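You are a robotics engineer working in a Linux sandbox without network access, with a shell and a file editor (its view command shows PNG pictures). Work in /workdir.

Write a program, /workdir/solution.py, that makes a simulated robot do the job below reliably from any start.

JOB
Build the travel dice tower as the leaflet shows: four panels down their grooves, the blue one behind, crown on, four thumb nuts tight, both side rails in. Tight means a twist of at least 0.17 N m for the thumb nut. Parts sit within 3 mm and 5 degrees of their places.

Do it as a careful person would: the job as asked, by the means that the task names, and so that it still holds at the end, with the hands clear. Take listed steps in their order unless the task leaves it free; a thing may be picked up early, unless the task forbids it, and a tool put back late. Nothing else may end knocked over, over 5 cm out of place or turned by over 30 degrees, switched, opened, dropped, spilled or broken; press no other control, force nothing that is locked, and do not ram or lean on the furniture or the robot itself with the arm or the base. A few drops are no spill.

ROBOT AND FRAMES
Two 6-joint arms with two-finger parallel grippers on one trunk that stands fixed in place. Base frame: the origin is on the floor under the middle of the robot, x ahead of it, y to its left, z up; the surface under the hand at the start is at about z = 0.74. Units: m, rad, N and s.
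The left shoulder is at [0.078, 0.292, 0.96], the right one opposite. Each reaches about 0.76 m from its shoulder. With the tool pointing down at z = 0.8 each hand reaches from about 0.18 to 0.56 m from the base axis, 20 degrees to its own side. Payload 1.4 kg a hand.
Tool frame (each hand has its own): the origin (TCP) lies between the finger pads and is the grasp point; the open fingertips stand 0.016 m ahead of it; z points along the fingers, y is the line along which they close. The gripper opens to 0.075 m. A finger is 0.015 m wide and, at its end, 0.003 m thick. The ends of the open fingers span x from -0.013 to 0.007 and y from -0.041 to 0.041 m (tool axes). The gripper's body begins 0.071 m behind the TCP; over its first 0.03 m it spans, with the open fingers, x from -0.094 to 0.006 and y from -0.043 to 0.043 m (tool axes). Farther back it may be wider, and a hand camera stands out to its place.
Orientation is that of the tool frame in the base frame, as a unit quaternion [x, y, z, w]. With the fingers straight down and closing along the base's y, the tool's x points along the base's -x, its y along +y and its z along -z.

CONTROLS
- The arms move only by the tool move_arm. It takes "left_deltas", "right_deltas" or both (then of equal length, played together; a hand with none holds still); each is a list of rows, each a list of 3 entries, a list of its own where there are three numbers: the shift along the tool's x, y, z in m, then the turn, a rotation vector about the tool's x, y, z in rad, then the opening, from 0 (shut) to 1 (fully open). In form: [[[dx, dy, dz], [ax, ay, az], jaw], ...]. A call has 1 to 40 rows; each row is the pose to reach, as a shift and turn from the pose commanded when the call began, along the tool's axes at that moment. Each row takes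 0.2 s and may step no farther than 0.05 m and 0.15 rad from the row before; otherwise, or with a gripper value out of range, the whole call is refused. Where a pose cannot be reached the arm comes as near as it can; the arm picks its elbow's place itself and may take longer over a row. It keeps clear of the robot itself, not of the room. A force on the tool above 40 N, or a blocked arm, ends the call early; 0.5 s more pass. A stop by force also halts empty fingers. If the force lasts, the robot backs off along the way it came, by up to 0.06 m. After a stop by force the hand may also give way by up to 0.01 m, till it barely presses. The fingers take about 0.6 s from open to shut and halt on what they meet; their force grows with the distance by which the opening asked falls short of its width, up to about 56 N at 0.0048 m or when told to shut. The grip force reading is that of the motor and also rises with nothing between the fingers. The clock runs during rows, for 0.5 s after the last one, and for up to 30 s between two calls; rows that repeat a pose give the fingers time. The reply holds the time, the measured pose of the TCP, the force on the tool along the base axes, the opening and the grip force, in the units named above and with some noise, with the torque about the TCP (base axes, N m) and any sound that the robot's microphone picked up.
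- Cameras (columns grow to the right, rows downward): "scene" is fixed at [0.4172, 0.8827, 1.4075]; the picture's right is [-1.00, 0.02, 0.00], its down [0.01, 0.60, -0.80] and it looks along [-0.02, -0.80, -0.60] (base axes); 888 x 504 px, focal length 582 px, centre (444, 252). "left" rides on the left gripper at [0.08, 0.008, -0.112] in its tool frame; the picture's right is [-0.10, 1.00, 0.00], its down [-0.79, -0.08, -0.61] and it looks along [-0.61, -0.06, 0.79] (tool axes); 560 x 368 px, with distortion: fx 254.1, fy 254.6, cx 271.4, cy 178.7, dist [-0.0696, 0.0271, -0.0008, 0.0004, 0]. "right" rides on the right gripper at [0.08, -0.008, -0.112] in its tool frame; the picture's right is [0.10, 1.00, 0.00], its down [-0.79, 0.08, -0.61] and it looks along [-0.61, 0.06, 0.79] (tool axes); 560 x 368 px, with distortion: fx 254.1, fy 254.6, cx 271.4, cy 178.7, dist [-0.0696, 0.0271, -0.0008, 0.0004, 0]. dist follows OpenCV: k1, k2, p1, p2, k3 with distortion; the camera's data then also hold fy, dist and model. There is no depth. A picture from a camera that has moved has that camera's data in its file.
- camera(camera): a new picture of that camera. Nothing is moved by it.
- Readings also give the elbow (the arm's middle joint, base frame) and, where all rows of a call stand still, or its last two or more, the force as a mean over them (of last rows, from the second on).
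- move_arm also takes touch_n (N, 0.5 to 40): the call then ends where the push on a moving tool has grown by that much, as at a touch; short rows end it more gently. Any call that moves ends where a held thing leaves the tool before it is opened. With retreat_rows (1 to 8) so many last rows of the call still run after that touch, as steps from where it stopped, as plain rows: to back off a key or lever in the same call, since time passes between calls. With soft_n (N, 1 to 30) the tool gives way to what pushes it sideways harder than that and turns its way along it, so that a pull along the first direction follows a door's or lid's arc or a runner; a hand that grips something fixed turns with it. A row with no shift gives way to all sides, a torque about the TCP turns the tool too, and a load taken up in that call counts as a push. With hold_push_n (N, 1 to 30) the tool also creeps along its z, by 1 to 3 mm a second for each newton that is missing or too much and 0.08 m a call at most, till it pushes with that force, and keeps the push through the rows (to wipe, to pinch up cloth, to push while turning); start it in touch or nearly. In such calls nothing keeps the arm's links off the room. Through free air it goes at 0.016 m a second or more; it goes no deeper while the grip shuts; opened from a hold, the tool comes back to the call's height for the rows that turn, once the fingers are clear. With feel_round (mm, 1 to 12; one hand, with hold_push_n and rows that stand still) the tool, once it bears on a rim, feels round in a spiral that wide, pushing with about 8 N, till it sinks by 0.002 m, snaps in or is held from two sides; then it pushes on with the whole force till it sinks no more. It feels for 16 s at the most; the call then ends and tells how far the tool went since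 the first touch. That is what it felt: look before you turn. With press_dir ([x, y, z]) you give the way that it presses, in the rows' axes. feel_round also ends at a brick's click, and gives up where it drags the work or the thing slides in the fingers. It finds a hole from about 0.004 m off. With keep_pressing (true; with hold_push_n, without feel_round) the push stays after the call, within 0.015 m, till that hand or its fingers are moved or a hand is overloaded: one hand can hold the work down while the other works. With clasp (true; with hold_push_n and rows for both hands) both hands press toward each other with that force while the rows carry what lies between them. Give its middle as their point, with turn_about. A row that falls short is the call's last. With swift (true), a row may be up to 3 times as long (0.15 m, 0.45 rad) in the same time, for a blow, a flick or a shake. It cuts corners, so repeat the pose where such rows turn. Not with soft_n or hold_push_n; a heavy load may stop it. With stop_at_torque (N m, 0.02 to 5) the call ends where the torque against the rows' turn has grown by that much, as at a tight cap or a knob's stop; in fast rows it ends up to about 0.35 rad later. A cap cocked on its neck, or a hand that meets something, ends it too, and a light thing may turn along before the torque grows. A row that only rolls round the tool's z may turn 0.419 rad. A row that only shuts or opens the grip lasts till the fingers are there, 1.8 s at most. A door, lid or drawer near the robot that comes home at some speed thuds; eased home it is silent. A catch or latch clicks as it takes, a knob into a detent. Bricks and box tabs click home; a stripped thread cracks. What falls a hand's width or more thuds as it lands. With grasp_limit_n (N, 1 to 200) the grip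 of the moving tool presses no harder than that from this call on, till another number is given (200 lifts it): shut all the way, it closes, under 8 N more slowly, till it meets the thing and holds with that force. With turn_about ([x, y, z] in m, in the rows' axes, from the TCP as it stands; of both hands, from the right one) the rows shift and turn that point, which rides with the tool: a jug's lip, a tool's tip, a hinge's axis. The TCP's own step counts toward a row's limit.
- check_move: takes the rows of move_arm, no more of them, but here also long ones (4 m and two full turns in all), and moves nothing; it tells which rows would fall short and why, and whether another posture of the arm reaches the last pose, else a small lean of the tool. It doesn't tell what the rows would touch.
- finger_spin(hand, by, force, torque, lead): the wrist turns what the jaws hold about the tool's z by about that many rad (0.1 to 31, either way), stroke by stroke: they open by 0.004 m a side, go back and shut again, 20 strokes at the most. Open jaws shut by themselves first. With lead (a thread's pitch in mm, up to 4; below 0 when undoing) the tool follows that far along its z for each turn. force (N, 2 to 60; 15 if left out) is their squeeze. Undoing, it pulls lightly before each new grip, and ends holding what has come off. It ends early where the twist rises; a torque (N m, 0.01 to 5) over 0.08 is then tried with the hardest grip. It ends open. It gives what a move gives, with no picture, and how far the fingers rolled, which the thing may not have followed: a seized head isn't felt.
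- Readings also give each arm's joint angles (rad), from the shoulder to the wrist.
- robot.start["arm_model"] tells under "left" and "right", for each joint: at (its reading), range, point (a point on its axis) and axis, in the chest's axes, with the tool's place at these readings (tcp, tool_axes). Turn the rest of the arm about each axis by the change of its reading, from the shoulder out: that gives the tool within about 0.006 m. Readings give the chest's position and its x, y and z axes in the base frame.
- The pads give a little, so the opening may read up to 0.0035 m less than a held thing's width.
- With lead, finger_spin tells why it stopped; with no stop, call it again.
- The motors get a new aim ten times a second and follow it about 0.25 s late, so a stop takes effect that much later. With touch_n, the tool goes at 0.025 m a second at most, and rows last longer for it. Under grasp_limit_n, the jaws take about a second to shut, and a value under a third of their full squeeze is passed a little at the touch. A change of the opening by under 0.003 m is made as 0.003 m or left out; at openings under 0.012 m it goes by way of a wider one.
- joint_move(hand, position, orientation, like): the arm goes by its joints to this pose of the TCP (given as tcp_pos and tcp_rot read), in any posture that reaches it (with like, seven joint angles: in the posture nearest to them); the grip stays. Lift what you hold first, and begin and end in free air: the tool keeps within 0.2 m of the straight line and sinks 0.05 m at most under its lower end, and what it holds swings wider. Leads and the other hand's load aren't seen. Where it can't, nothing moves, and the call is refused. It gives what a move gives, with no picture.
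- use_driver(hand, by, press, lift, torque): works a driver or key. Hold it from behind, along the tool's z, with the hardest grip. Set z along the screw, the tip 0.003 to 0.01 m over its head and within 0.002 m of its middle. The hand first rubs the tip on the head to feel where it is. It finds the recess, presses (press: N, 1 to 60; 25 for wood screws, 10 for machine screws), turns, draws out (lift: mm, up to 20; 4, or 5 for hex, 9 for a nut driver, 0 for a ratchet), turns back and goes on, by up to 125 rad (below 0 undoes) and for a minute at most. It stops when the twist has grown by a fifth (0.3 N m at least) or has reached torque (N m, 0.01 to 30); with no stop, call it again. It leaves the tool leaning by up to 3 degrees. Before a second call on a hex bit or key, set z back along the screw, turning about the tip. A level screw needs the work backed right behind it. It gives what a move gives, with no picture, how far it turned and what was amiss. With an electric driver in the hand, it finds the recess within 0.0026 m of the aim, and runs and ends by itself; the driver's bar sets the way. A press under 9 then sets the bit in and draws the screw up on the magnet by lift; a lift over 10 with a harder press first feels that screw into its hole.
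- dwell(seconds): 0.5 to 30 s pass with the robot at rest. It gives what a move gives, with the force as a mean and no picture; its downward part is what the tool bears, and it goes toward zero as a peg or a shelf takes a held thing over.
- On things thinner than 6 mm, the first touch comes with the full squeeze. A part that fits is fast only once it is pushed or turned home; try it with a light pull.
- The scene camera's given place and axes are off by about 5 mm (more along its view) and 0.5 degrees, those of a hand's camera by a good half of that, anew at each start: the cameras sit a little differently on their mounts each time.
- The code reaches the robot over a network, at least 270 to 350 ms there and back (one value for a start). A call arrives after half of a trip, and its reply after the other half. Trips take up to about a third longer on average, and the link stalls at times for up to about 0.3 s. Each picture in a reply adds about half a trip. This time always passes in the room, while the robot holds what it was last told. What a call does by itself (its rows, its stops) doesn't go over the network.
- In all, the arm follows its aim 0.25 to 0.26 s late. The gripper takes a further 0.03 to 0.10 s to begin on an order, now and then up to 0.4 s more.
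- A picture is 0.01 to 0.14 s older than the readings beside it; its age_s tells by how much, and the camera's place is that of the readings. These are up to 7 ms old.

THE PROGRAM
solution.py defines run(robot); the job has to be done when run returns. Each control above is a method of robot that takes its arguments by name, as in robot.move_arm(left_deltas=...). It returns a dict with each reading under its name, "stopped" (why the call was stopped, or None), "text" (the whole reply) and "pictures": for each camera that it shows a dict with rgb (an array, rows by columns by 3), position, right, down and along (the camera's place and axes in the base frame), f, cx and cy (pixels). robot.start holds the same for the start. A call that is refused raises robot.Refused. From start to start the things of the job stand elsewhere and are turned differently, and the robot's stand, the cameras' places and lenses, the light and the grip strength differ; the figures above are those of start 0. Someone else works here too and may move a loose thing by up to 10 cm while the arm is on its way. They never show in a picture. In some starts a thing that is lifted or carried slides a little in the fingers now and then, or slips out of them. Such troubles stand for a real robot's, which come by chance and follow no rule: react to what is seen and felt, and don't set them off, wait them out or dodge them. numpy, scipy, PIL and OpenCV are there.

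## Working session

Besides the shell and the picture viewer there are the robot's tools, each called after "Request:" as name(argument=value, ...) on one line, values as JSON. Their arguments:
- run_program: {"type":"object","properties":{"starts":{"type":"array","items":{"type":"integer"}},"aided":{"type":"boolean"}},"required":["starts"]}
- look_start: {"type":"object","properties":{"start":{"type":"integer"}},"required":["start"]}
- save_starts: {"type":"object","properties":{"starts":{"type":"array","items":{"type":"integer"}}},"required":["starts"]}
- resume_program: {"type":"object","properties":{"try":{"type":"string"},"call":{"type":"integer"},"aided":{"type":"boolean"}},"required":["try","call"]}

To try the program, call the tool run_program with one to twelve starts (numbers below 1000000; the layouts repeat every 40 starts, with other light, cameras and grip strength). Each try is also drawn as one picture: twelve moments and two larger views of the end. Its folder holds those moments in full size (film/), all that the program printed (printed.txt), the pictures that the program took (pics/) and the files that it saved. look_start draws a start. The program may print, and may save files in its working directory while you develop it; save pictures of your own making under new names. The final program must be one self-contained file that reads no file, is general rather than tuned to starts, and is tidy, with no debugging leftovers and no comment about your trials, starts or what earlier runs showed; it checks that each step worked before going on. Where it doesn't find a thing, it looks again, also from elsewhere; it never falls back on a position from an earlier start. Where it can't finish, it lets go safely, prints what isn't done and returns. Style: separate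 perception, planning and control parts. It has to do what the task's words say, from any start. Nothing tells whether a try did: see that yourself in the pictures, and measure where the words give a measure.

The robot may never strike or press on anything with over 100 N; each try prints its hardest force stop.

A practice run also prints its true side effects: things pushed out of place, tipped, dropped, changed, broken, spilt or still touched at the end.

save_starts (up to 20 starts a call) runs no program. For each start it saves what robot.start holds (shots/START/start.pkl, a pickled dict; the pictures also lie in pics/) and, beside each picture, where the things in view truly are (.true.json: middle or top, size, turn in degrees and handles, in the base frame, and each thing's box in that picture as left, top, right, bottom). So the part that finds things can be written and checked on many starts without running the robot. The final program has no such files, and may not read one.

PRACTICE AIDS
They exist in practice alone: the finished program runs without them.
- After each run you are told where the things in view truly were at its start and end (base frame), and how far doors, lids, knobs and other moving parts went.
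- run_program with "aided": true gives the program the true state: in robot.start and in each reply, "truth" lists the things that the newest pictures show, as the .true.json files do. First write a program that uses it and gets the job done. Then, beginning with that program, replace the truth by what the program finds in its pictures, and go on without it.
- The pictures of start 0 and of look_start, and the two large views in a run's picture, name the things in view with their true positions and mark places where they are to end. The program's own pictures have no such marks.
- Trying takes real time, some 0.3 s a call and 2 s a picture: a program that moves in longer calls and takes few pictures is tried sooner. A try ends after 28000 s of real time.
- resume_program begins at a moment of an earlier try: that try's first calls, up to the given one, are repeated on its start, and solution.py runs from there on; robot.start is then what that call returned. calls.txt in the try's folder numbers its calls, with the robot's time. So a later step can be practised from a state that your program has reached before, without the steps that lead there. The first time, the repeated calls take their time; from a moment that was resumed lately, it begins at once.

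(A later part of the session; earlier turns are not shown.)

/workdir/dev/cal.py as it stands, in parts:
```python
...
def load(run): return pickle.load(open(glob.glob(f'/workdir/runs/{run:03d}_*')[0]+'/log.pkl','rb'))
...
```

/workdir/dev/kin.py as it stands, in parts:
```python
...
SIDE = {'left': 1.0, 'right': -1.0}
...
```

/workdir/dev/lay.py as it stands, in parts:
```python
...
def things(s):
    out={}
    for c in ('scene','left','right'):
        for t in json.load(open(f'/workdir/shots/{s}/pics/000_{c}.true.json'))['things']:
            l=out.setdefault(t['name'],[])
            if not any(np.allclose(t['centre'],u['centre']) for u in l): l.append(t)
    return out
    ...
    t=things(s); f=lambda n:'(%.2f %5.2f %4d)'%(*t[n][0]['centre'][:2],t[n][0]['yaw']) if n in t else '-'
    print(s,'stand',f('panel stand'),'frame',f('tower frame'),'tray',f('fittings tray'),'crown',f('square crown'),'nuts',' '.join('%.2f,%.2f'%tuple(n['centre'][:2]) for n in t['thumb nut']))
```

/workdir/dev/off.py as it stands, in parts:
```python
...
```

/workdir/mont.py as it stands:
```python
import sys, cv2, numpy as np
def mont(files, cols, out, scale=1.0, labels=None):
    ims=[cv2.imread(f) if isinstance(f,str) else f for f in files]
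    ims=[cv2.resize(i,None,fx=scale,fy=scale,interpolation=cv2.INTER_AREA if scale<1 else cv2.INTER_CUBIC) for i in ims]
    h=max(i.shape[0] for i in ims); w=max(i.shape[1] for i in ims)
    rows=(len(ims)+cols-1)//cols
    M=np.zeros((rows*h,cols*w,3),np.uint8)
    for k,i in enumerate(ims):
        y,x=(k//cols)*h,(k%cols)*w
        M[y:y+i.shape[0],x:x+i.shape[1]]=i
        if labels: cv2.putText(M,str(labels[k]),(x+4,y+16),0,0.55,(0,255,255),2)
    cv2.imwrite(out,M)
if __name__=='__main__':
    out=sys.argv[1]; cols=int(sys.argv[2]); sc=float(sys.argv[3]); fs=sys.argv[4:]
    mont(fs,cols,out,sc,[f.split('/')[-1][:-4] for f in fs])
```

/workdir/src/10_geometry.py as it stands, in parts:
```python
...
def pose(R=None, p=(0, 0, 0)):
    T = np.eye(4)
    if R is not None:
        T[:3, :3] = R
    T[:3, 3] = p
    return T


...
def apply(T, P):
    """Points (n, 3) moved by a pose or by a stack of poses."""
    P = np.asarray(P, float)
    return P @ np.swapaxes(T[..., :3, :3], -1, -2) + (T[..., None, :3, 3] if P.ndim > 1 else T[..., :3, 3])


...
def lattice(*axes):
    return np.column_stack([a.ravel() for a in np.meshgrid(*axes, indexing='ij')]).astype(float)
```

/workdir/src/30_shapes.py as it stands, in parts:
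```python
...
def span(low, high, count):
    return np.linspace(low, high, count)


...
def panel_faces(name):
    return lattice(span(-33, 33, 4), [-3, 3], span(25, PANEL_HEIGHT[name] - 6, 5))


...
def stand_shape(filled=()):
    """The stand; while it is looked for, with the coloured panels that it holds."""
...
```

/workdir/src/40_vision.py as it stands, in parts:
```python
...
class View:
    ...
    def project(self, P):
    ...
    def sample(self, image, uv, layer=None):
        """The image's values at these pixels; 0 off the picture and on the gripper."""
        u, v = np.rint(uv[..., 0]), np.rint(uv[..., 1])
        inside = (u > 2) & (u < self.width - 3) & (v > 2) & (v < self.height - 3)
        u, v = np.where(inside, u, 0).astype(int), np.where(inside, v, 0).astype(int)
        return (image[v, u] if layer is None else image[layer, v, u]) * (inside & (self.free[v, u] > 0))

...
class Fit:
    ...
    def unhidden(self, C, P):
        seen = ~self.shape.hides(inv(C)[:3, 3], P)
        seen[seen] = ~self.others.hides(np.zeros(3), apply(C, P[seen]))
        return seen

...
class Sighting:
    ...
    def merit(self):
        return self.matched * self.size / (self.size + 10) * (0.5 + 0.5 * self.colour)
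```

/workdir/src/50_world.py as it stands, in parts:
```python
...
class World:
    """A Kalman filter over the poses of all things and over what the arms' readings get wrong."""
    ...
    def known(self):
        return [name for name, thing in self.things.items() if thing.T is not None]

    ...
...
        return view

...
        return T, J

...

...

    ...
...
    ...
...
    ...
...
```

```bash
        about = adjoint(pose(None, thing.shape.middle))
        self.P[thing.block, thing.block] += about @ np.diag(sd ** 2) @ about.T

    def solid(self, names, frame=None):
        """These things as one solid, in the room or in another frame."""
        into = np.eye(4) if frame is None else inv(frame)
        return Solid(b for name in names for b in self.things[name].shape.placed(into @ self.pose(name)))

    # -- pictures

    def view(self, hand, picture):
        view = View(hand, picture)
        self.note_joints(hand, solve_joints(hand, view.read_pose @ inv(self.mount[hand]))[0])
        view.mask_gripper(inv(self.camera_in_tool(hand)), self.opening[hand])
        return view

    def camera(self, hand):
        T, J = self.locate(hand)
        T = T @ self.camera_in_tool(hand)
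        J[:, self.blocks[hand, 'mount']] = adjoint(T)
        return T, J

    def expect(self, hand, name):
        """A thing's pose in a hand's camera, its derivative by the state and its covariance."""
        (camera, J_camera), (T, J) = self.camera(hand), self.locate(name)
        J = adjoint(inv(T)) @ (J - J_camera)
        return inv(camera) @ T, J, J @ self.P @ J.T + self.MODEL_DOUBT

    def fitter(self, view, name, shape=None, but=()):
        hiding = [n for n in self.known() if n != name and n not in but and self.things[n].opaque]
        return Fit(view, shape or self.things[name].shape, self.solid(hiding, self.camera(view.hand)[0]), self.rng)

    def sight(self, view, name, extra=None, tries=2):
        """Looks for a thing near where it is expected; `extra` widens the search."""
        C, _, cov = self.expect(view.hand, name)
        if extra is not None:
            about = adjoint(pose(None, self.things[name].shape.middle))
            cov = cov + about @ np.diag(extra ** 2) @ about.T
        return self.fitter(view, name).best(C, cov, tries)

    def _innovation(self, hand, name, sighting):
        C, J, _ = self.expect(hand, name)
        H = sighting.information
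        scale = np.linalg.inv(np.eye(6) + H @ self.MODEL_DOUBT)
        pull = scale @ (H @ untwist(inv(C) @ sighting.C) + sighting.gradient)
        return J, scale @ H, pull

    def surprise(self, hand, name, sighting):
        """How far a sighting lies from what was expected (chi square)."""
        J, H, pull = self._innovation(hand, name, sighting)
        gain = np.linalg.solve(np.eye(6) + H @ J @ self.P @ J.T, pull)
        return float(gain @ np.linalg.lstsq(H, pull, rcond=1e-9)[0])

    def accept(self, hand, name, sighting):
        J, H, pull = self._innovation(hand, name, sighting)
        PJ = self.P @ J.T
        K = PJ @ np.linalg.inv(np.eye(6) + H @ J @ PJ)
        self.x += K @ pull
        self.P -= K @ H @ PJ.T
        self.P = (self.P + self.P.T) / 2
        for name in self.known():
            thing = self.things[name]
            thing.T = thing.T @ twist(self.x[thing.block])
            self.x[thing.block] = 0

    def learn_mount(self, hand, picture):
        """Finds the camera's true place on the hand from the open fingers in its picture."""
        view = View(hand, picture)
        C, block = inv(self.camera_in_tool(hand)), self.blocks[hand, 'mount']
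        J = np.zeros((6, len(self.x)))
        J[:, block] = -adjoint(inv(C))
        seen = Fit(view, self.fingers, Solid([]), self.rng).best(C, J @ self.P @ J.T + 4 * self.MODEL_DOUBT, tries=3)
        if seen is None or seen.matched < 0.7:
            return False
        H = 0.5 * seen.information
        PJ = self.P @ J.T
        K = PJ @ np.linalg.inv(np.eye(6) + H @ J @ PJ)
        self.x += K @ (H @ untwist(inv(C) @ seen.C) + 0.5 * seen.gradient)
        self.P -= K @ H @ PJ.T
        return True

    def scan(self, view, name, centre, reach, height, shape=None, but=(), keep=4):
        """Sightings of a thing that stands upright at that height, anywhere within reach of a point."""
        fit = self.fitter(view, name, shape, but)
        shape, period = fit.shape, self.things[name].period
        camera, J_camera = self.camera(view.hand)
        step = np.clip(shape.radius / 8, 5 * MM, 14 * MM)
        yaws = np.linspace(0, period, max(1, int(period * shape.radius / step / 1.3)), endpoint=False)
        offsets = np.arange(-reach, reach + 1e-9, step)
        spots = lattice(centre[0] + offsets, centre[1] + offsets, [height])
        spots = spots[view.sample(view.free, view.project(apply(inv(camera), spots + (0, 0, shape.middle[2])))) > 0]
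        if not len(spots):
            return []
        blur = 2.5 if step < 9 * MM else 4
        ranked = []
        for yaw in yaws:
            poses = inv(camera) @ flat(*spots.T, yaw)
            typical = inv(camera) @ flat(*spots.mean(0), yaw)
            score = Fit(view, shape, Solid([]), self.rng).scores(typical, poses, blur, 70)
            ranked += [(score[i], *spots[i], yaw) for i in np.argsort(-score)[:12]]
        picked = []
        for _, x, y, z, yaw in sorted(ranked, reverse=True):
            if len(picked) < keep and all(math.hypot(x - p[0], y - p[1]) > 2.5 * step or abs(wrap(yaw - p[3], period or 1)) > 0.35
                                          for p in picked):
                picked.append((x, y, z, yaw))
        found = []
        for place in picked:
            T = flat(*place)
            J = adjoint(inv(T)) @ J_camera
            cov = J @ self.P @ J.T + np.diag(sd6(0.7 * step / MM, 0.5, 0.2, math.degrees(0.7 * step / shape.radius)) ** 2)
            found.append(fit.best(inv(camera) @ T, cov))
        return sorted((s for s in found if s), key=Sighting.merit, reverse=True)

    def adopt(self, hand, name, sighting, height):
        """Takes a sighting of a thing that stands upright at that height as its first."""
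        T = self.camera(hand)[0] @ sighting.C
        self.put(name, None, flat(T[0, 3], T[1, 3], height, yaw_of(T)), sd6(30, 0.3, 0.1, 10))
        self.accept(hand, name, sighting)
E
sed -i "s/^PANEL_HEIGHT = /NUTS = ('nut 1', 'nut 2', 'nut 3', 'nut 4')\nRAILS = ('rail 1', 'rail 2')\nPANEL_HEIGHT = /" 30_shapes.py
cat > /workdir/dev/off.py <<'E'
# offline helpers: exec this file
import glob as _g, sys, pickle, time, os
for _f in sorted(_g.glob('/workdir/src/*.py')): exec(compile(open(_f).read(),_f,'exec'))
sys.path.insert(0,'/workdir')
from mont import mont
np.set_printoptions(precision=3,suppress=True,linewidth=190)
def draw(view, items, sc=2, crop=None, gamma=0.7):
    im=(255*np.clip(view.rgb[:,:,::-1]*1.1,0,1)**gamma).astype(np.uint8)
    im[(cv2.dilate(view.free,np.ones((3,3),np.uint8))-view.free)>0]=(255,200,0)
    im=cv2.resize(im,None,fx=sc,fy=sc,interpolation=cv2.INTER_CUBIC)
    for uv,col in items:
        for u,v in (uv+0.5)*sc-0.5:
            if abs(u)<9999 and abs(v)<9999: cv2.circle(im,(int(round(u*16)),int(round(v*16))),11,col,-1,cv2.LINE_AA,4)
    if crop: im=im[crop[1]*sc:crop[3]*sc,crop[0]*sc:crop[2]*sc]
    return np.ascontiguousarray(im[::-1,::-1])
def marks(w,view,name,C=None,shape=None):
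    f=w.fitter(view,name,shape); P,D,uv,n,sh=f.outline(w.expect(view.hand,name)[0] if C is None else C)
    if not len(P): return []
    off,wt=view.nearest_edges(uv,n,2); g=(abs(off)<0.7)&(wt>0)
    return [(uv[g],(0,255,0)),(uv[~g],(0,0,255))]
def overlay(w,view,names=None,**kw): return draw(view,[m for n in (names or w.known()) for m in marks(w,view,n)],**kw)
def start_of(s): return pickle.load(open(f'/workdir/shots/{s}/start.pkl','rb'))
E
cat > /workdir/dev/t4.py <<'E'
exec(open('/workdir/dev/off.py').read()); from lay import things
TN={'frame':'tower frame','stand':'panel stand','tray':'fittings tray'}
ims=[]
for s in (2,3,7,9,12,17,25,28,33,35,39,15):
    st=start_of(s); L=pickle.load(open(f'/workdir/runs/008_start{s}/log.pkl','rb')); tr=things(s)
    w=World(st); t0=time.time()
    print(s,[w.learn_mount(h,st['pictures'][h]) for h in SIDE],time.time()-t0)
    for i,name,c in((0,'stand',(.41,.3)),(2,'frame',(.43,.03)),(3,'tray',(.45,-.28)),(5,'frame',(.43,.03))):
        t0=time.time(); v=w.view(L[i]['cam'],L[i]['pic']); shape=stand_shape(PANELS[:3]) if name=='stand' else None
        F=w.scan(v,name,c,0.2,TABLE,shape); t=tr[TN[name]][0]; out=[]
        for f in F:
            T=w.camera(v.hand)[0]@f.C; out.append('[%.2f m%.2f n%d c%.2f d%.0f a%.0f]'%(f.merit(),f.matched,f.size,f.colour,1000*np.linalg.norm(T[:2,3]-t['centre'][:2]),np.degrees(wrap(yaw_of(T)-np.radians(t['yaw']),w.things[name].period))))
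        print('  ',name,'%.1fs'%(time.time()-t0),*out)
        ims.append(draw(v,marks(w,v,name,F[0].C,shape) if F else [],1,(0,0,560,280)))
mont(ims[:24],4,'/workdir/v/m.png',0.85)
E
cd /workdir/dev; OMP_NUM_THREADS=1 python t4.py
```

```text
2 [True, True] 0.4936966896057129
   stand 1.3s [0.86 m0.87 n556 c1.00 d14 a-5] [0.86 m0.87 n555 c1.00 d14 a-5] [0.48 m0.49 n529 c1.00 d12 a-6] [0.35 m0.47 n380 c0.53 d148 a176]
   frame 1.9s [0.79 m0.87 n869 c0.84 d16 a-5] [0.34 m0.44 n814 c0.57 d41 a33] [0.27 m0.28 n1025 c0.89 d50 a-86] [0.27 m0.36 n973 c0.47 d41 a-51]
   tray 1.0s [0.65 m0.79 n573 c0.67 d6 a-6] [0.62 m0.75 n571 c0.69 d6 a-7] [0.54 m0.65 n513 c0.69 d43 a84] [0.50 m0.61 n507 c0.66 d43 a84]
   frame 1.8s [0.86 m0.87 n978 c1.00 d4 a-5] [0.48 m0.49 n1085 c0.94 d14 a-12] [0.46 m0.49 n1020 c0.92 d14 a10] [0.35 m0.38 n720 c0.90 d101 a179]
3 [True, True] 0.4265928268432617
   stand 1.2s [0.78 m0.80 n702 c0.98 d5 a-3] [0.78 m0.80 n702 c0.98 d5 a-3] [0.78 m0.80 n702 c0.98 d5 a-3] [0.13 m0.24 n480 c0.15 d131 a126]
   frame 1.7s [0.84 m0.86 n795 c1.00 d8 a-3] [0.33 m0.35 n1159 c0.93 d82 a175] [0.32 m0.38 n1239 c0.70 d52 a-94] [0.28 m0.30 n1124 c0.89 d97 a-164]
   tray 1.0s [0.65 m0.85 n539 c0.56 d17 a-2] [0.61 m0.78 n551 c0.58 d13 a-2] [0.39 m0.53 n556 c0.49 d53 a89] [0.32 m0.48 n514 c0.36 d31 a89]
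   frame 1.8s [0.71 m0.72 n922 c1.00 d16 a-3] [0.71 m0.72 n922 c1.00 d16 a-3] [0.28 m0.34 n902 c0.68 d56 a-31] [0.27 m0.29 n932 c0.87 d83 a178]
7 [True, True] 0.4408712387084961
   stand 1.2s [0.67 m0.77 n530 c0.77 d17 a0] [0.66 m0.75 n530 c0.78 d17 a0] [0.65 m0.75 n530 c0.78 d17 a0] [0.17 m0.25 n578 c0.38 d168 a-179]
   frame 1.8s [0.79 m0.79 n1404 c1.00 d25 a1] [0.26 m0.26 n1347 c0.96 d91 a-180] [0.24 m0.24 n1343 c0.96 d92 a-180] [0.19 m0.20 n1399 c0.97 d89 a178]
   tray 0.9s [0.71 m0.93 n451 c0.56 d6 a-2] [0.71 m0.93 n450 c0.56 d6 a-2] [0.62 m0.80 n453 c0.56 d5 a-2] [0.48 m0.63 n392 c0.56 d44 a88]
   frame 1.7s [0.63 m0.65 n1065 c0.95 d11 a-2] [0.38 m0.40 n676 c0.93 d141 a178] [0.34 m0.37 n997 c0.84 d115 a-163] [0.25 m0.30 n1248 c0.69 d54 a-40]
9 [True, True] 0.4310472011566162
   stand 1.2s [0.76 m0.77 n653 c1.00 d5 a3] [0.76 m0.77 n653 c1.00 d5 a3] [0.76 m0.77 n652 c1.00 d5 a3] [0.74 m0.75 n698 c1.00 d6 a3]
   frame 1.8s [0.69 m0.70 n1033 c0.97 d12 a3] [0.48 m0.49 n1112 c1.00 d13 a3] [0.45 m0.45 n1062 c0.98 d11 a4] [0.30 m0.31 n838 c0.95 d93 a-177]
   tray 1.0s [0.74 m0.90 n571 c0.68 d7 a-0] [0.74 m0.91 n571 c0.67 d7 a-0] [0.68 m0.76 n465 c0.82 d61 a-0] [0.57 m0.69 n532 c0.70 d49 a90]
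   frame 1.7s [0.31 m0.35 n596 c0.80 d70 a78] [0.27 m0.42 n1283 c0.27 d336 a71] [0.25 m0.45 n1099 c0.13 d154 a72] [0.23 m0.36 n691 c0.30 d140 a96]
12 [True, True] 0.43544912338256836
   stand 1.2s [0.80 m0.81 n732 c1.00 d12 a-0] [0.80 m0.81 n732 c1.00 d12 a-0] [0.79 m0.80 n732 c1.00 d12 a-0] [0.40 m0.41 n710 c0.98 d15 a-1]
   frame 1.8s [0.74 m0.75 n1050 c1.00 d19 a-0] [0.29 m0.39 n1049 c0.49 d48 a-33] [0.22 m0.28 n1221 c0.62 d58 a19] [0.22 m0.36 n889 c0.24 d105 a55]
   tray 1.0s [0.63 m0.79 n639 c0.62 d15 a-1] [0.57 m0.72 n639 c0.61 d18 a-1] [0.41 m0.54 n583 c0.56 d57 a90] [0.26 m0.34 n541 c0.59 d91 a86]
   frame 1.7s [0.69 m0.70 n1093 c0.98 d18 a-1] [0.30 m0.31 n1205 c0.93 d85 a180] [0.26 m0.30 n1073 c0.75 d68 a-64] [0.22 m0.24 n1111 c0.85 d46 a-34]
17 [True, True] 0.44593119621276855
   stand 1.2s [0.79 m0.80 n663 c1.00 d14 a3] [0.79 m0.80 n663 c1.00 d14 a3] [0.79 m0.80 n662 c1.00 d14 a3] [0.78 m0.79 n663 c1.00 d14 a3]
   frame 1.8s [0.41 m0.42 n900 c0.99 d13 a6] [0.34 m0.36 n797 c0.92 d130 a-175] [0.16 m0.19 n1014 c0.68 d110 a111] [0.16 m0.19 n1006 c0.72 d91 a87]
   tray 1.0s [0.62 m0.81 n562 c0.56 d8 a2] [0.40 m0.50 n519 c0.61 d35 a-88] [0.39 m0.50 n525 c0.59 d40 a-88] [0.37 m0.49 n516 c0.53 d30 a-89]
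   frame 1.7s [0.63 m0.64 n552 c0.99 d15 a2] [0.30 m0.32 n584 c0.90 d25 a-18] [0.27 m0.30 n962 c0.82 d74 a179] [0.17 m0.20 n847 c0.74 d67 a103]
25 [True, True] 0.45876550674438477
   stand 1.2s [0.75 m0.87 n333 c0.76 d15 a-1] [0.54 m0.59 n363 c0.88 d13 a-3] [0.19 m0.29 n700 c0.32 d153 a177] [0.12 m0.18 n777 c0.30 d174 a174]
   frame 1.7s [0.60 m0.61 n1152 c1.00 d13 a-3] [0.26 m0.29 n1290 c0.85 d27 a33] [0.25 m0.28 n1033 c0.77 d64 a83] [0.21 m0.24 n1106 c0.77 d81 a-134]
   tray 0.9s [0.65 m0.82 n405 c0.63 d27 a4] [0.42 m0.61 n425 c0.40 d288 a21] [0.37 m0.53 n413 c0.41 d272 a21] [0.29 m0.45 n400 c0.33 d292 a-66]
   frame 1.7s [0.79 m0.80 n1298 c0.97 d36 a3] [0.72 m0.73 n1289 c0.98 d35 a2] [0.67 m0.68 n1272 c0.98 d33 a2] [0.36 m0.37 n1288 c0.96 d31 a-3]
28 [True, True] 0.4390289783477783
   stand 1.2s [0.80 m0.82 n680 c0.98 d7 a1] [0.80 m0.82 n680 c0.98 d7 a1] [0.78 m0.80 n682 c0.98 d7 a1] [0.45 m0.46 n684 c1.00 d1 a1]
   frame 1.8s [0.72 m0.76 n1113 c0.91 d3 a1] [0.71 m0.76 n1116 c0.89 d4 a1] [0.33 m0.35 n1181 c0.86 d97 a-179] [0.23 m0.26 n1371 c0.73 d91 a-83]
   tray 1.0s [0.65 m0.82 n541 c0.61 d21 a-1] [0.64 m0.82 n600 c0.58 d21 a-1] [0.58 m0.69 n429 c0.72 d25 a88] [0.27 m0.37 n589 c0.52 d87 a86]
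   frame 1.8s [0.62 m0.68 n1102 c0.86 d26 a-1] [0.42 m0.68 n1265 c0.26 d84 a179] [0.24 m0.44 n977 c0.13 d149 a-73] [0.21 m0.30 n1170 c0.38 d66 a-99]
33 [True, True] 0.4553399085998535
   stand 1.2s [0.79 m0.80 n617 c1.00 d2 a-4] [0.79 m0.80 n617 c1.00 d2 a-4] [0.26 m0.37 n346 c0.42 d174 a173] [0.25 m0.26 n593 c0.93 d1 a-12]
   frame 1.8s [0.68 m0.70 n989 c0.96 d3 a-3] [0.39 m0.50 n969 c0.59 d56 a29] [0.38 m0.54 n1029 c0.41 d79 a-93] [0.22 m0.30 n926 c0.47 d58 a-98]
   tray 1.0s [0.80 m0.90 n509 c0.80 d14 a-3] [0.77 m0.89 n507 c0.76 d16 a-3] [0.66 m0.74 n508 c0.80 d12 a-3] [0.53 m0.62 n508 c0.77 d59 a87]
   frame 2.1s [0.69 m0.72 n770 c0.96 d16 a-3] [0.68 m0.71 n774 c0.96 d17 a-3] [0.64 m0.66 n778 c0.95 d15 a-3] [0.23 m0.30 n579 c0.61 d75 a102]
35 [True, True] 0.5395183563232422
   stand 1.2s [0.86 m0.88 n588 c1.00 d11 a-3] [0.86 m0.88 n588 c1.00 d11 a-3] [0.86 m0.87 n587 c1.00 d11 a-3] [0.82 m0.83 n552 c1.00 d11 a-3]
   frame 1.7s [0.79 m0.86 n706 c0.86 d16 a-3] [0.79 m0.86 n706 c0.86 d16 a-3] [0.44 m0.50 n609 c0.78 d43 a-36] [0.30 m0.40 n912 c0.52 d50 a-9]
   tray 1.0s [0.70 m0.79 n584 c0.82 d10 a-3] [0.59 m0.65 n587 c0.85 d9 a-1] [0.41 m0.46 n535 c0.82 d31 a90] [0.32 m0.36 n534 c0.82 d34 a89]
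   frame 1.8s [0.75 m0.77 n1012 c0.97 d14 a-2] [0.74 m0.76 n1013 c0.97 d14 a-2] [0.73 m0.75 n1011 c0.97 d14 a-2] [0.59 m0.59 n1017 c1.00 d12 a-3]
39 [True, True] 0.44017934799194336
   stand 1.2s [0.79 m0.80 n697 c1.00 d1 a2] [0.79 m0.80 n697 c1.00 d1 a2] [0.78 m0.80 n698 c1.00 d1 a2] [0.78 m0.79 n698 c1.00 d1 a2]
   frame 1.7s [0.36 m0.39 n574 c0.90 d90 a-161] [0.34 m0.37 n1106 c0.87 d61 a-85] [0.34 m0.38 n962 c0.81 d34 a68] [0.33 m0.36 n1140 c0.86 d54 a-86]
   tray 1.0s [0.66 m0.89 n671 c0.50 d23 a4] [0.66 m0.89 n671 c0.50 d23 a4] [0.49 m0.62 n607 c0.61 d30 a-86] [0.34 m0.40 n474 c0.74 d106 a-86]
   frame 1.7s [0.78 m0.82 n763 c0.93 d29 a3] [0.47 m0.51 n755 c0.85 d19 a-9] [0.29 m0.34 n1273 c0.70 d131 a-177] [0.25 m0.29 n1202 c0.73 d123 a175]
15 [True, True] 0.428943395614624
   stand 1.2s [0.82 m0.84 n613 c0.99 d3 a-1] [0.82 m0.83 n613 c0.99 d3 a-1] [0.33 m0.44 n441 c0.53 d158 a179] [0.24 m0.26 n663 c0.87 d15 a-12]
   frame 1.6s [0.69 m0.81 n728 c0.72 d3 a-0] [0.38 m0.57 n517 c0.34 d69 a143] [0.37 m0.50 n642 c0.51 d52 a-31] [0.30 m0.49 n649 c0.27 d77 a56]
   tray 1.0s [0.78 m0.88 n573 c0.81 d10 a6] [0.65 m0.74 n565 c0.80 d16 a6] [0.48 m0.58 n523 c0.68 d84 a6] [0.41 m0.48 n515 c0.71 d58 a-84]
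   frame 1.7s [0.82 m0.83 n861 c0.99 d15 a6] [0.81 m0.82 n861 c0.99 d15 a6] [0.45 m0.53 n453 c0.74 d114 a-146] [0.34 m0.39 n986 c0.74 d69 a-56]
```

View /workdir/v/m.png

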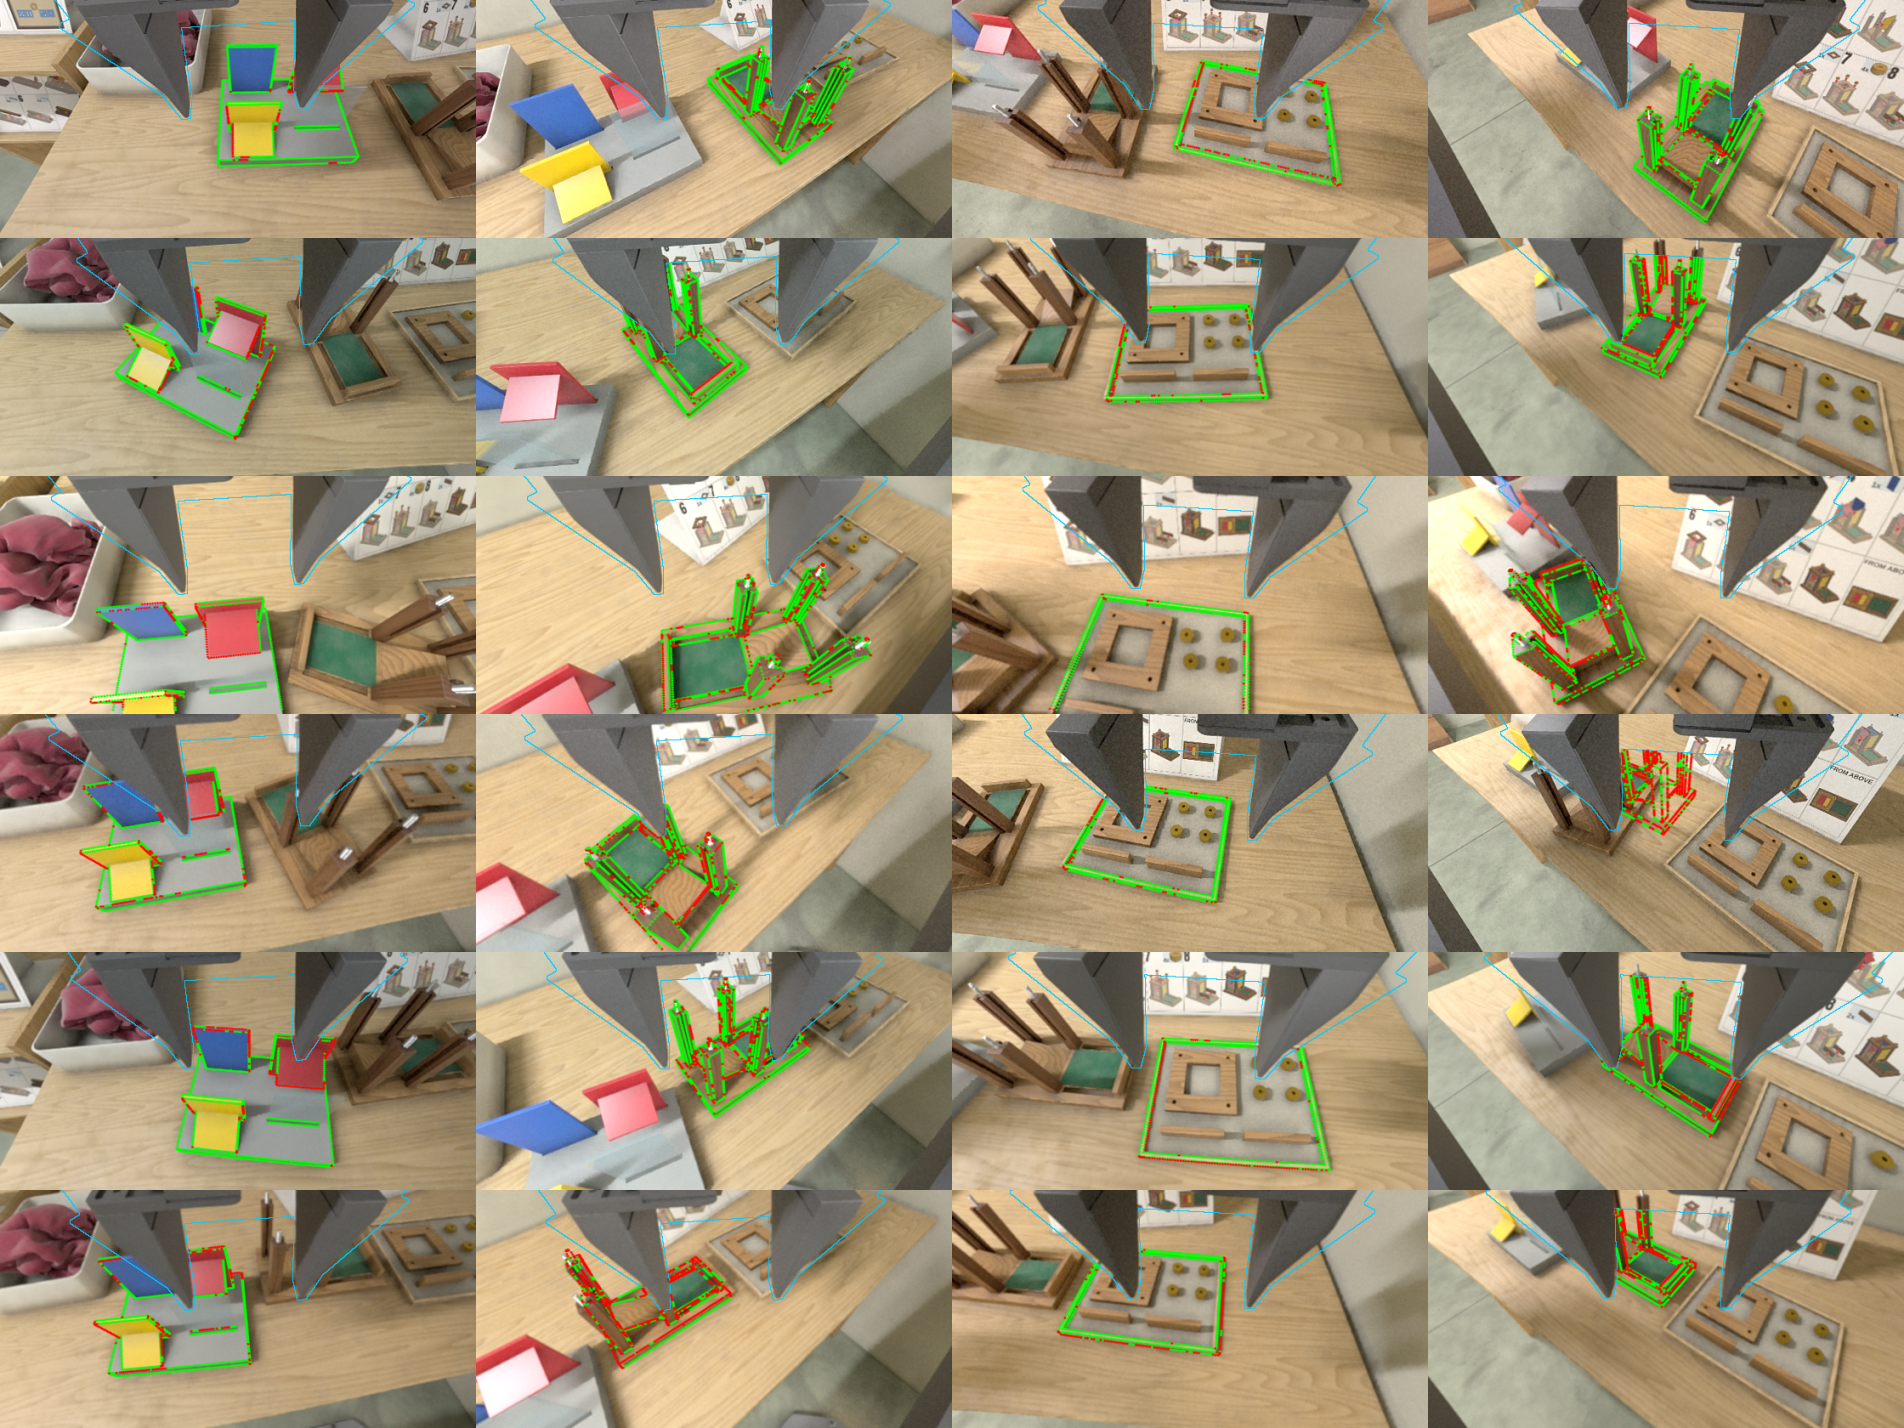

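```bash
cd /workdir/dev; cat > t5.py <<'E'
exec(open('/workdir/dev/off.py').read()); from lay import things
TN={'frame':'tower frame','stand':'panel stand','tray':'fittings tray','crown':'square crown','rail':'side rail','nut':'thumb nut'}
ims=[]; COL={}
def col(w,v,name,key,P,shape=None):
    f=w.fitter(v,name,shape); C=w.expect(v.hand,name)[0]; P=np.asarray(P,float)*MM; P=P[f.unhidden(C,P)]
    uv=v.project(apply(C,P)); uv=uv[v.sample(v.free,uv)>0]
    logs=np.log(cv2.GaussianBlur(v.rgb,(0,0),.8)+.02)-v.white
    l=logs[np.rint(uv[:,1]).astype(int),np.rint(uv[:,0]).astype(int)]
    if len(l): COL.setdefault(key,[]).append(np.c_[l[:,0]-l[:,1],l[:,1]-l[:,2],l[:,0]-l[:,2],l[:,1]])
for s in (2,3,7,9,12,17,25,28,33,35,39,15):
    st=start_of(s); L=pickle.load(open(f'/workdir/runs/008_start{s}/log.pkl','rb')); tr=things(s)
    w=World(st); [w.learn_mount(h,st['pictures'][h]) for h in SIDE]; print(s)
    for i,name,c in((0,'stand',(.41,.3)),(2,'frame',(.43,.03)),(3,'tray',(.45,-.28))):
        v=w.view(L[i]['cam'],L[i]['pic']); shape=stand_shape(PANELS[:3]) if name=='stand' else None
        F=w.scan(v,name,c,0.2,TABLE,shape)
        if F[0].merit()<.55: continue
        w.adopt(v.hand,name,F[0],TABLE)
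        if name=='stand':
            for p in PANELS: w.put(p,'stand',IN_STAND[p],sd6(.5,.2,.5,.3))
            for p in PANELS[:3]: col(w,v,p,p,panel_faces(p))
            col(w,v,name,'stand',lattice(span(-100,100,8),[-75,10],[26.5]))
        if name=='frame': col(w,v,name,'felt',lattice(span(5,98,6),span(-31,31,5),[21.5])); col(w,v,name,'base',lattice(span(5,98,6),[-60,60],[18.5]))
    v=w.view('right',L[3]['pic']); c=w.pose('tray')[:2,3]
    for name in ('crown',)+RAILS+NUTS:
        t0=time.time(); k=name.split()[0]
        if name in('crown','rail 1','nut 1'): F=w.scan(v,name,c,0.16,TABLE+.006,keep={'crown':3,'rail':8,'nut':6}[k]); out=[]
        else: continue
        n=0;got=[]
        for f in F:
            T=w.camera(v.hand)[0]@f.C; out.append('[%.2f m%.2f n%d c%.2f d%.0f]'%(f.merit(),f.matched,f.size,f.colour,min(1000*np.linalg.norm(T[:2,3]-t['centre'][:2]) for t in tr[TN[k]])))
            names={'crown':('crown',),'rail':RAILS,'nut':NUTS}[k]
            if n<len(names) and f.merit()>.5 and all(np.linalg.norm(T[:2,3]-g)>.02 for g in got): w.adopt('right',names[n],f,TABLE+.006); n+=1; got.append(T[:2,3])
        print('  ',name,'%.1fs'%(time.time()-t0),*out)
    t=np.arange(8)*np.pi/4
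    for n in w.known():
        if 'nut' in n: col(w,v,n,'nut',np.c_[8*np.cos(t),8*np.sin(t),15.5+0*t])
        if 'rail' in n: col(w,v,n,'rail',lattice(span(-40,40,6),[-5.5,5.5],[15]))
        if n=='crown': col(w,v,n,'crown',lattice(span(-35,35,6),[-45,45],[12.5]))
    col(w,v,'tray','tray',lattice(span(-120,120,9),[-88,88],[6.5])); col(w,v,'tray','table',lattice(span(-120,120,9),[-125,125],[.5]))
    ims.append(overlay(w,v,[n for n in w.known() if n not in PANELS+('stand','frame','tray')],sc=2,crop=(130,0,450,220)))
for k,a in COL.items():
    m=np.array([np.median(x,0) for x in a]); a=np.vstack(a); print(k,'r-g,g-b,r-b,g  5%',np.percentile(a,5,0),'50',np.median(a,0),'95',np.percentile(a,95,0),'| med range',m.min(0)[:3],m.max(0)[:3])
mont(ims,3,'/workdir/v/m.png',0.9)
E
OMP_NUM_THREADS=1 python t5.py
```

```text
2
   crown 1.0s [0.94 m0.98 n214 c1.00 d10] [0.93 m0.98 n215 c1.00 d10] [0.32 m0.45 n295 c0.45 d179]
   rail 1 1.9s [0.68 m0.87 n74 c0.76 d10] [0.43 m0.53 n59 c0.90 d52] [0.43 m0.77 n53 c0.34 d145] [0.42 m0.72 n71 c0.32 d118] [0.41 m0.70 n83 c0.30 d72] [0.39 m0.68 n69 c0.32 d122] [0.38 m0.67 n69 c0.31 d126] [0.37 m0.64 n80 c0.32 d76]
   nut 1 0.4s [0.49 m0.68 n30 c0.92 d18] [0.47 m0.62 n33 c1.00 d12] [0.46 m0.59 n33 c1.00 d15]
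3
   crown 0.8s [0.80 m0.84 n211 c1.00 d7] [0.80 m0.84 n206 c1.00 d8] [0.39 m0.51 n167 c0.63 d86]
   rail 1 1.7s [0.78 m0.97 n88 c0.79 d10] [0.55 m0.92 n74 c0.35 d85] [0.54 m0.92 n75 c0.35 d84] [0.54 m0.91 n75 c0.35 d84] [0.44 m0.83 n56 c0.24 d140] [0.38 m0.57 n76 c0.53 d82] [0.36 m0.69 n59 c0.20 d146] [0.36 m0.55 n57 c0.53 d82]
   nut 1 0.5s [0.52 m0.70 n30 c0.98 d13] [0.43 m0.70 n28 c0.69 d13] [0.43 m0.61 n30 c0.88 d11] [0.36 m0.55 n27 c0.79 d15]
7
   crown 0.9s [0.84 m0.89 n240 c0.98 d6] [0.84 m0.88 n239 c0.98 d8] [0.84 m0.88 n240 c0.98 d8]
   rail 1 1.7s [0.47 m0.65 n72 c0.63 d139] [0.46 m0.65 n72 c0.63 d140] [0.46 m0.64 n72 c0.64 d140] [0.46 m0.64 n72 c0.63 d140] [0.43 m0.60 n79 c0.62 d111] [0.38 m0.53 n78 c0.60 d75] [0.37 m0.52 n78 c0.60 d75] [0.28 m0.34 n80 c0.85 d131]
   nut 1 0.6s [0.52 m0.71 n27 c1.00 d1] [0.50 m0.62 n38 c1.00 d3] [0.49 m0.63 n37 c0.98 d4] [0.40 m0.50 n37 c1.00 d2]
9
   crown 0.9s [0.93 m0.98 n181 c1.00 d5] [0.37 m0.59 n210 c0.31 d76] [0.26 m0.48 n241 c0.12 d154]
   rail 1 2.2s [0.78 m0.98 n96 c0.77 d6] [0.67 m0.90 n58 c0.74 d124] [0.67 m0.90 n58 c0.74 d124] [0.66 m0.89 n57 c0.75 d128] [0.61 m0.84 n64 c0.70 d92] [0.59 m0.80 n65 c0.71 d88] [0.52 m0.76 n90 c0.54 d29] [0.44 m0.80 n74 c0.23 d150]
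   nut 1 0.7s [0.58 m0.76 n31 c1.00 d5] [0.57 m0.81 n28 c0.90 d5] [0.56 m0.75 n29 c1.00 d6] [0.56 m0.73 n32 c1.00 d5]
12
   crown 1.1s [0.87 m0.91 n211 c1.00 d9] [0.87 m0.91 n211 c1.00 d9] [0.87 m0.91 n211 c1.00 d9]
   rail 1 2.2s [0.71 m0.99 n71 c0.63 d8] [0.36 m0.59 n85 c0.35 d124] [0.36 m0.59 n85 c0.34 d123] [0.35 m0.59 n85 c0.35 d124] [0.29 m0.48 n72 c0.38 d95] [0.29 m0.55 n102 c0.14 d67] [0.23 m0.44 n86 c0.20 d119] [0.21 m0.36 n102 c0.26 d71]
   nut 1 0.5s [0.37 m0.48 n32 c0.98 d11] [0.34 m0.42 n37 c1.00 d11] [0.33 m0.41 n37 c1.00 d11]
17
   crown 1.1s [0.24 m0.45 n268 c0.13 d147] [0.18 m0.26 n181 c0.43 d173] [0.16 m0.24 n193 c0.36 d155]
   rail 1 2.2s [0.59 m0.86 n56 c0.62 d113] [0.55 m0.80 n67 c0.58 d83] [0.49 m0.67 n74 c0.65 d128] [0.48 m0.67 n74 c0.64 d128] [0.47 m0.64 n74 c0.67 d126] [0.42 m0.59 n88 c0.59 d83] [0.41 m0.57 n89 c0.61 d84] [0.23 m0.42 n67 c0.29 d159]
   nut 1 0.6s [0.36 m0.53 n29 c0.85 d1] [0.36 m0.49 n29 c0.98 d4] [0.34 m0.48 n31 c0.87 d5] [0.33 m0.44 n32 c0.99 d8]
25
   crown 1.0s [0.90 m0.93 n298 c1.00 d2] [0.19 m0.27 n204 c0.44 d164] [0.13 m0.18 n252 c0.52 d173]
   rail 1 1.8s [0.49 m0.64 n96 c0.70 d44] [0.45 m0.76 n76 c0.33 d115] [0.44 m0.74 n92 c0.33 d116] [0.42 m0.59 n107 c0.56 d43] [0.34 m0.52 n90 c0.47 d147] [0.32 m0.60 n94 c0.19 d165] [0.28 m0.40 n79 c0.58 d163] [0.27 m0.38 n86 c0.54 d159]
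   nut 1 0.5s [0.73 m0.97 n30 c1.00 d10] [0.62 m0.83 n30 c1.00 d13] [0.58 m0.78 n29 c1.00 d10]
28
   crown 1.1s [0.93 m0.96 n310 c1.00 d11] [0.92 m0.95 n310 c1.00 d16] [0.26 m0.46 n305 c0.17 d56]
   rail 1 2.3s [0.58 m0.92 n101 c0.39 d16] [0.57 m0.87 n109 c0.44 d16] [0.40 m0.54 n97 c0.62 d27] [0.39 m0.62 n102 c0.36 d86] [0.38 m0.62 n89 c0.36 d122] [0.37 m0.62 n89 c0.33 d123] [0.34 m0.59 n95 c0.28 d74] [0.33 m0.57 n95 c0.25 d76]
   nut 1 0.8s [0.56 m0.72 n34 c1.00 d11] [0.55 m0.70 n38 c1.00 d14] [0.54 m0.68 n38 c1.00 d14] [0.46 m0.59 n34 c1.00 d13]
33
   crown 1.1s [0.84 m0.90 n150 c1.00 d9] [0.32 m0.39 n152 c0.75 d199] [0.27 m0.33 n132 c0.74 d183]
   rail 1 2.4s [0.76 m0.98 n62 c0.79 d8] [0.44 m0.74 n74 c0.33 d144] [0.42 m0.76 n20 c0.65 d138] [0.38 m0.59 n57 c0.52 d81] [0.37 m0.58 n57 c0.52 d81] [0.27 m0.43 n27 c0.72 d161] [0.25 m0.48 n76 c0.17 d67] [0.24 m0.45 n73 c0.20 d81]
   nut 1 0.7s [0.58 m0.80 n30 c0.93 d9] [0.49 m0.74 n27 c0.79 d13] [0.44 m0.66 n27 c0.81 d15] [0.43 m0.59 n30 c0.93 d14]
35
   crown 1.1s [0.86 m0.90 n219 c1.00 d9] [0.85 m0.89 n219 c1.00 d7] [0.27 m0.36 n178 c0.59 d143]
   rail 1 2.4s [0.67 m0.83 n102 c0.78 d6] [0.49 m0.79 n70 c0.41 d134] [0.49 m0.79 n70 c0.41 d133] [0.48 m0.89 n49 c0.31 d149] [0.46 m0.75 n79 c0.37 d95] [0.31 m0.54 n82 c0.28 d80] [0.27 m0.48 n81 c0.27 d78] [0.27 m0.49 n56 c0.30 d157]
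   nut 1 0.8s [0.43 m0.58 n33 c0.93 d1] [0.40 m0.55 n33 c0.90 d3] [0.39 m0.53 n30 c0.97 d3] [0.35 m0.53 n20 c1.00 d6]
39
   crown 1.2s [0.95 m0.99 n267 c1.00 d4] [0.95 m0.99 n258 c1.00 d5] [0.21 m0.36 n273 c0.20 d130]
   rail 1 2.4s [0.74 m0.98 n104 c0.66 d9] [0.72 m0.95 n78 c0.69 d1] [0.57 m0.84 n74 c0.54 d92] [0.57 m0.82 n63 c0.59 d139] [0.55 m0.80 n63 c0.58 d138] [0.53 m0.77 n79 c0.56 d83] [0.53 m0.77 n79 c0.56 d83] [0.53 m0.76 n79 c0.56 d83]
   nut 1 0.8s [0.54 m0.69 n36 c1.00 d7] [0.50 m0.66 n31 c0.99 d10] [0.49 m0.64 n33 c1.00 d11] [0.48 m0.60 n37 c1.00 d10]
15
   crown 1.2s [0.91 m0.96 n174 c1.00 d17] [0.29 m0.35 n197 c0.77 d138] [0.28 m0.34 n187 c0.73 d142]
   rail 1 2.3s [0.48 m0.85 n58 c0.32 d147] [0.39 m0.57 n54 c0.61 d141] [0.38 m0.66 n64 c0.32 d82] [0.37 m0.61 n88 c0.37 d84] [0.34 m0.48 n52 c0.69 d96] [0.33 m0.56 n63 c0.37 d84] [0.28 m0.44 n76 c0.42 d126] [0.28 m0.44 n76 c0.43 d126]
   nut 1 0.4s [0.47 m0.61 n33 c1.00 d21] [0.46 m0.61 n33 c0.96 d24]
yellow r-g,g-b,r-b,g  5% [ 0.153  0.64   0.784 -1.117] 50 [ 0.199  1.8    1.998 -0.579] 95 [ 0.216  2.384  2.59  -0.292] | med range [0.165 0.922 1.101] [0.211 2.095 2.307]
red r-g,g-b,r-b,g  5% [ 0.633 -0.164  0.612 -2.317] 50 [ 1.268 -0.07   1.238 -2.116] 95 [ 1.591  0.013  1.443 -1.459] | med range [ 0.789 -0.122  0.752] [1.553 0.03  1.43 ]
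blue r-g,g-b,r-b,g  5% [-0.607 -0.718 -1.321 -1.781] 50 [-0.483 -0.663 -1.148 -1.4  ] 95 [-0.188 -0.451 -0.641 -0.985] | med range [-0.584 -0.699 -1.285] [-0.219 -0.492 -0.714]
stand r-g,g-b,r-b,g  5% [-0.09  -0.041 -0.114 -0.985] 50 [-0.022 -0.004 -0.026 -0.704] 95 [-0.007  0.033  0.02  -0.484] | med range [-0.039 -0.025 -0.055] [-0.013  0.026  0.01 ]
felt r-g,g-b,r-b,g  5% [-0.759  0.219 -0.44  -1.649] 50 [-0.566  0.273 -0.294 -1.054] 95 [-0.208  0.395  0.062 -0.928] | med range [-0.708  0.221 -0.419] [-0.398  0.311 -0.188]
base r-g,g-b,r-b,g  5% [ 0.271  0.358  0.636 -1.182] 50 [ 0.295  0.413  0.708 -0.862] 95 [ 0.324  0.504  0.825 -0.67 ] | med range [0.277 0.356 0.639] [0.309 0.487 0.785]
crown r-g,g-b,r-b,g  5% [ 0.263  0.299  0.57  -1.005] 50 [ 0.287  0.385  0.671 -0.874] 95 [ 0.312  0.467  0.791 -0.789] | med range [0.263 0.318 0.575] [0.307 0.445 0.754]
rail r-g,g-b,r-b,g  5% [ 0.04   0.084  0.125 -1.503] 50 [ 0.227  0.33   0.552 -1.18 ] 95 [ 0.314  0.471  0.776 -0.797] | med range [0.035 0.076 0.111] [0.313 0.464 0.752]
tray r-g,g-b,r-b,g  5% [ 0.013  0.035  0.058 -0.919] 50 [ 0.032  0.075  0.104 -0.729] 95 [ 0.085  0.118  0.196 -0.539] | med range [0.022 0.035 0.059] [0.055 0.096 0.133]
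table r-g,g-b,r-b,g  5% [ 0.164  0.261  0.436 -0.817] 50 [ 0.186  0.293  0.478 -0.659] 95 [ 0.206  0.329  0.524 -0.557] | med range [0.172 0.275 0.447] [0.203 0.318 0.512]
nut r-g,g-b,r-b,g  5% [ 0.22   0.935  1.164 -1.249] 50 [ 0.253  1.203  1.456 -1.112] 95 [ 0.268  1.374  1.636 -1.011] | med range [0.239 1.044 1.274] [0.263 1.354 1.619]
```

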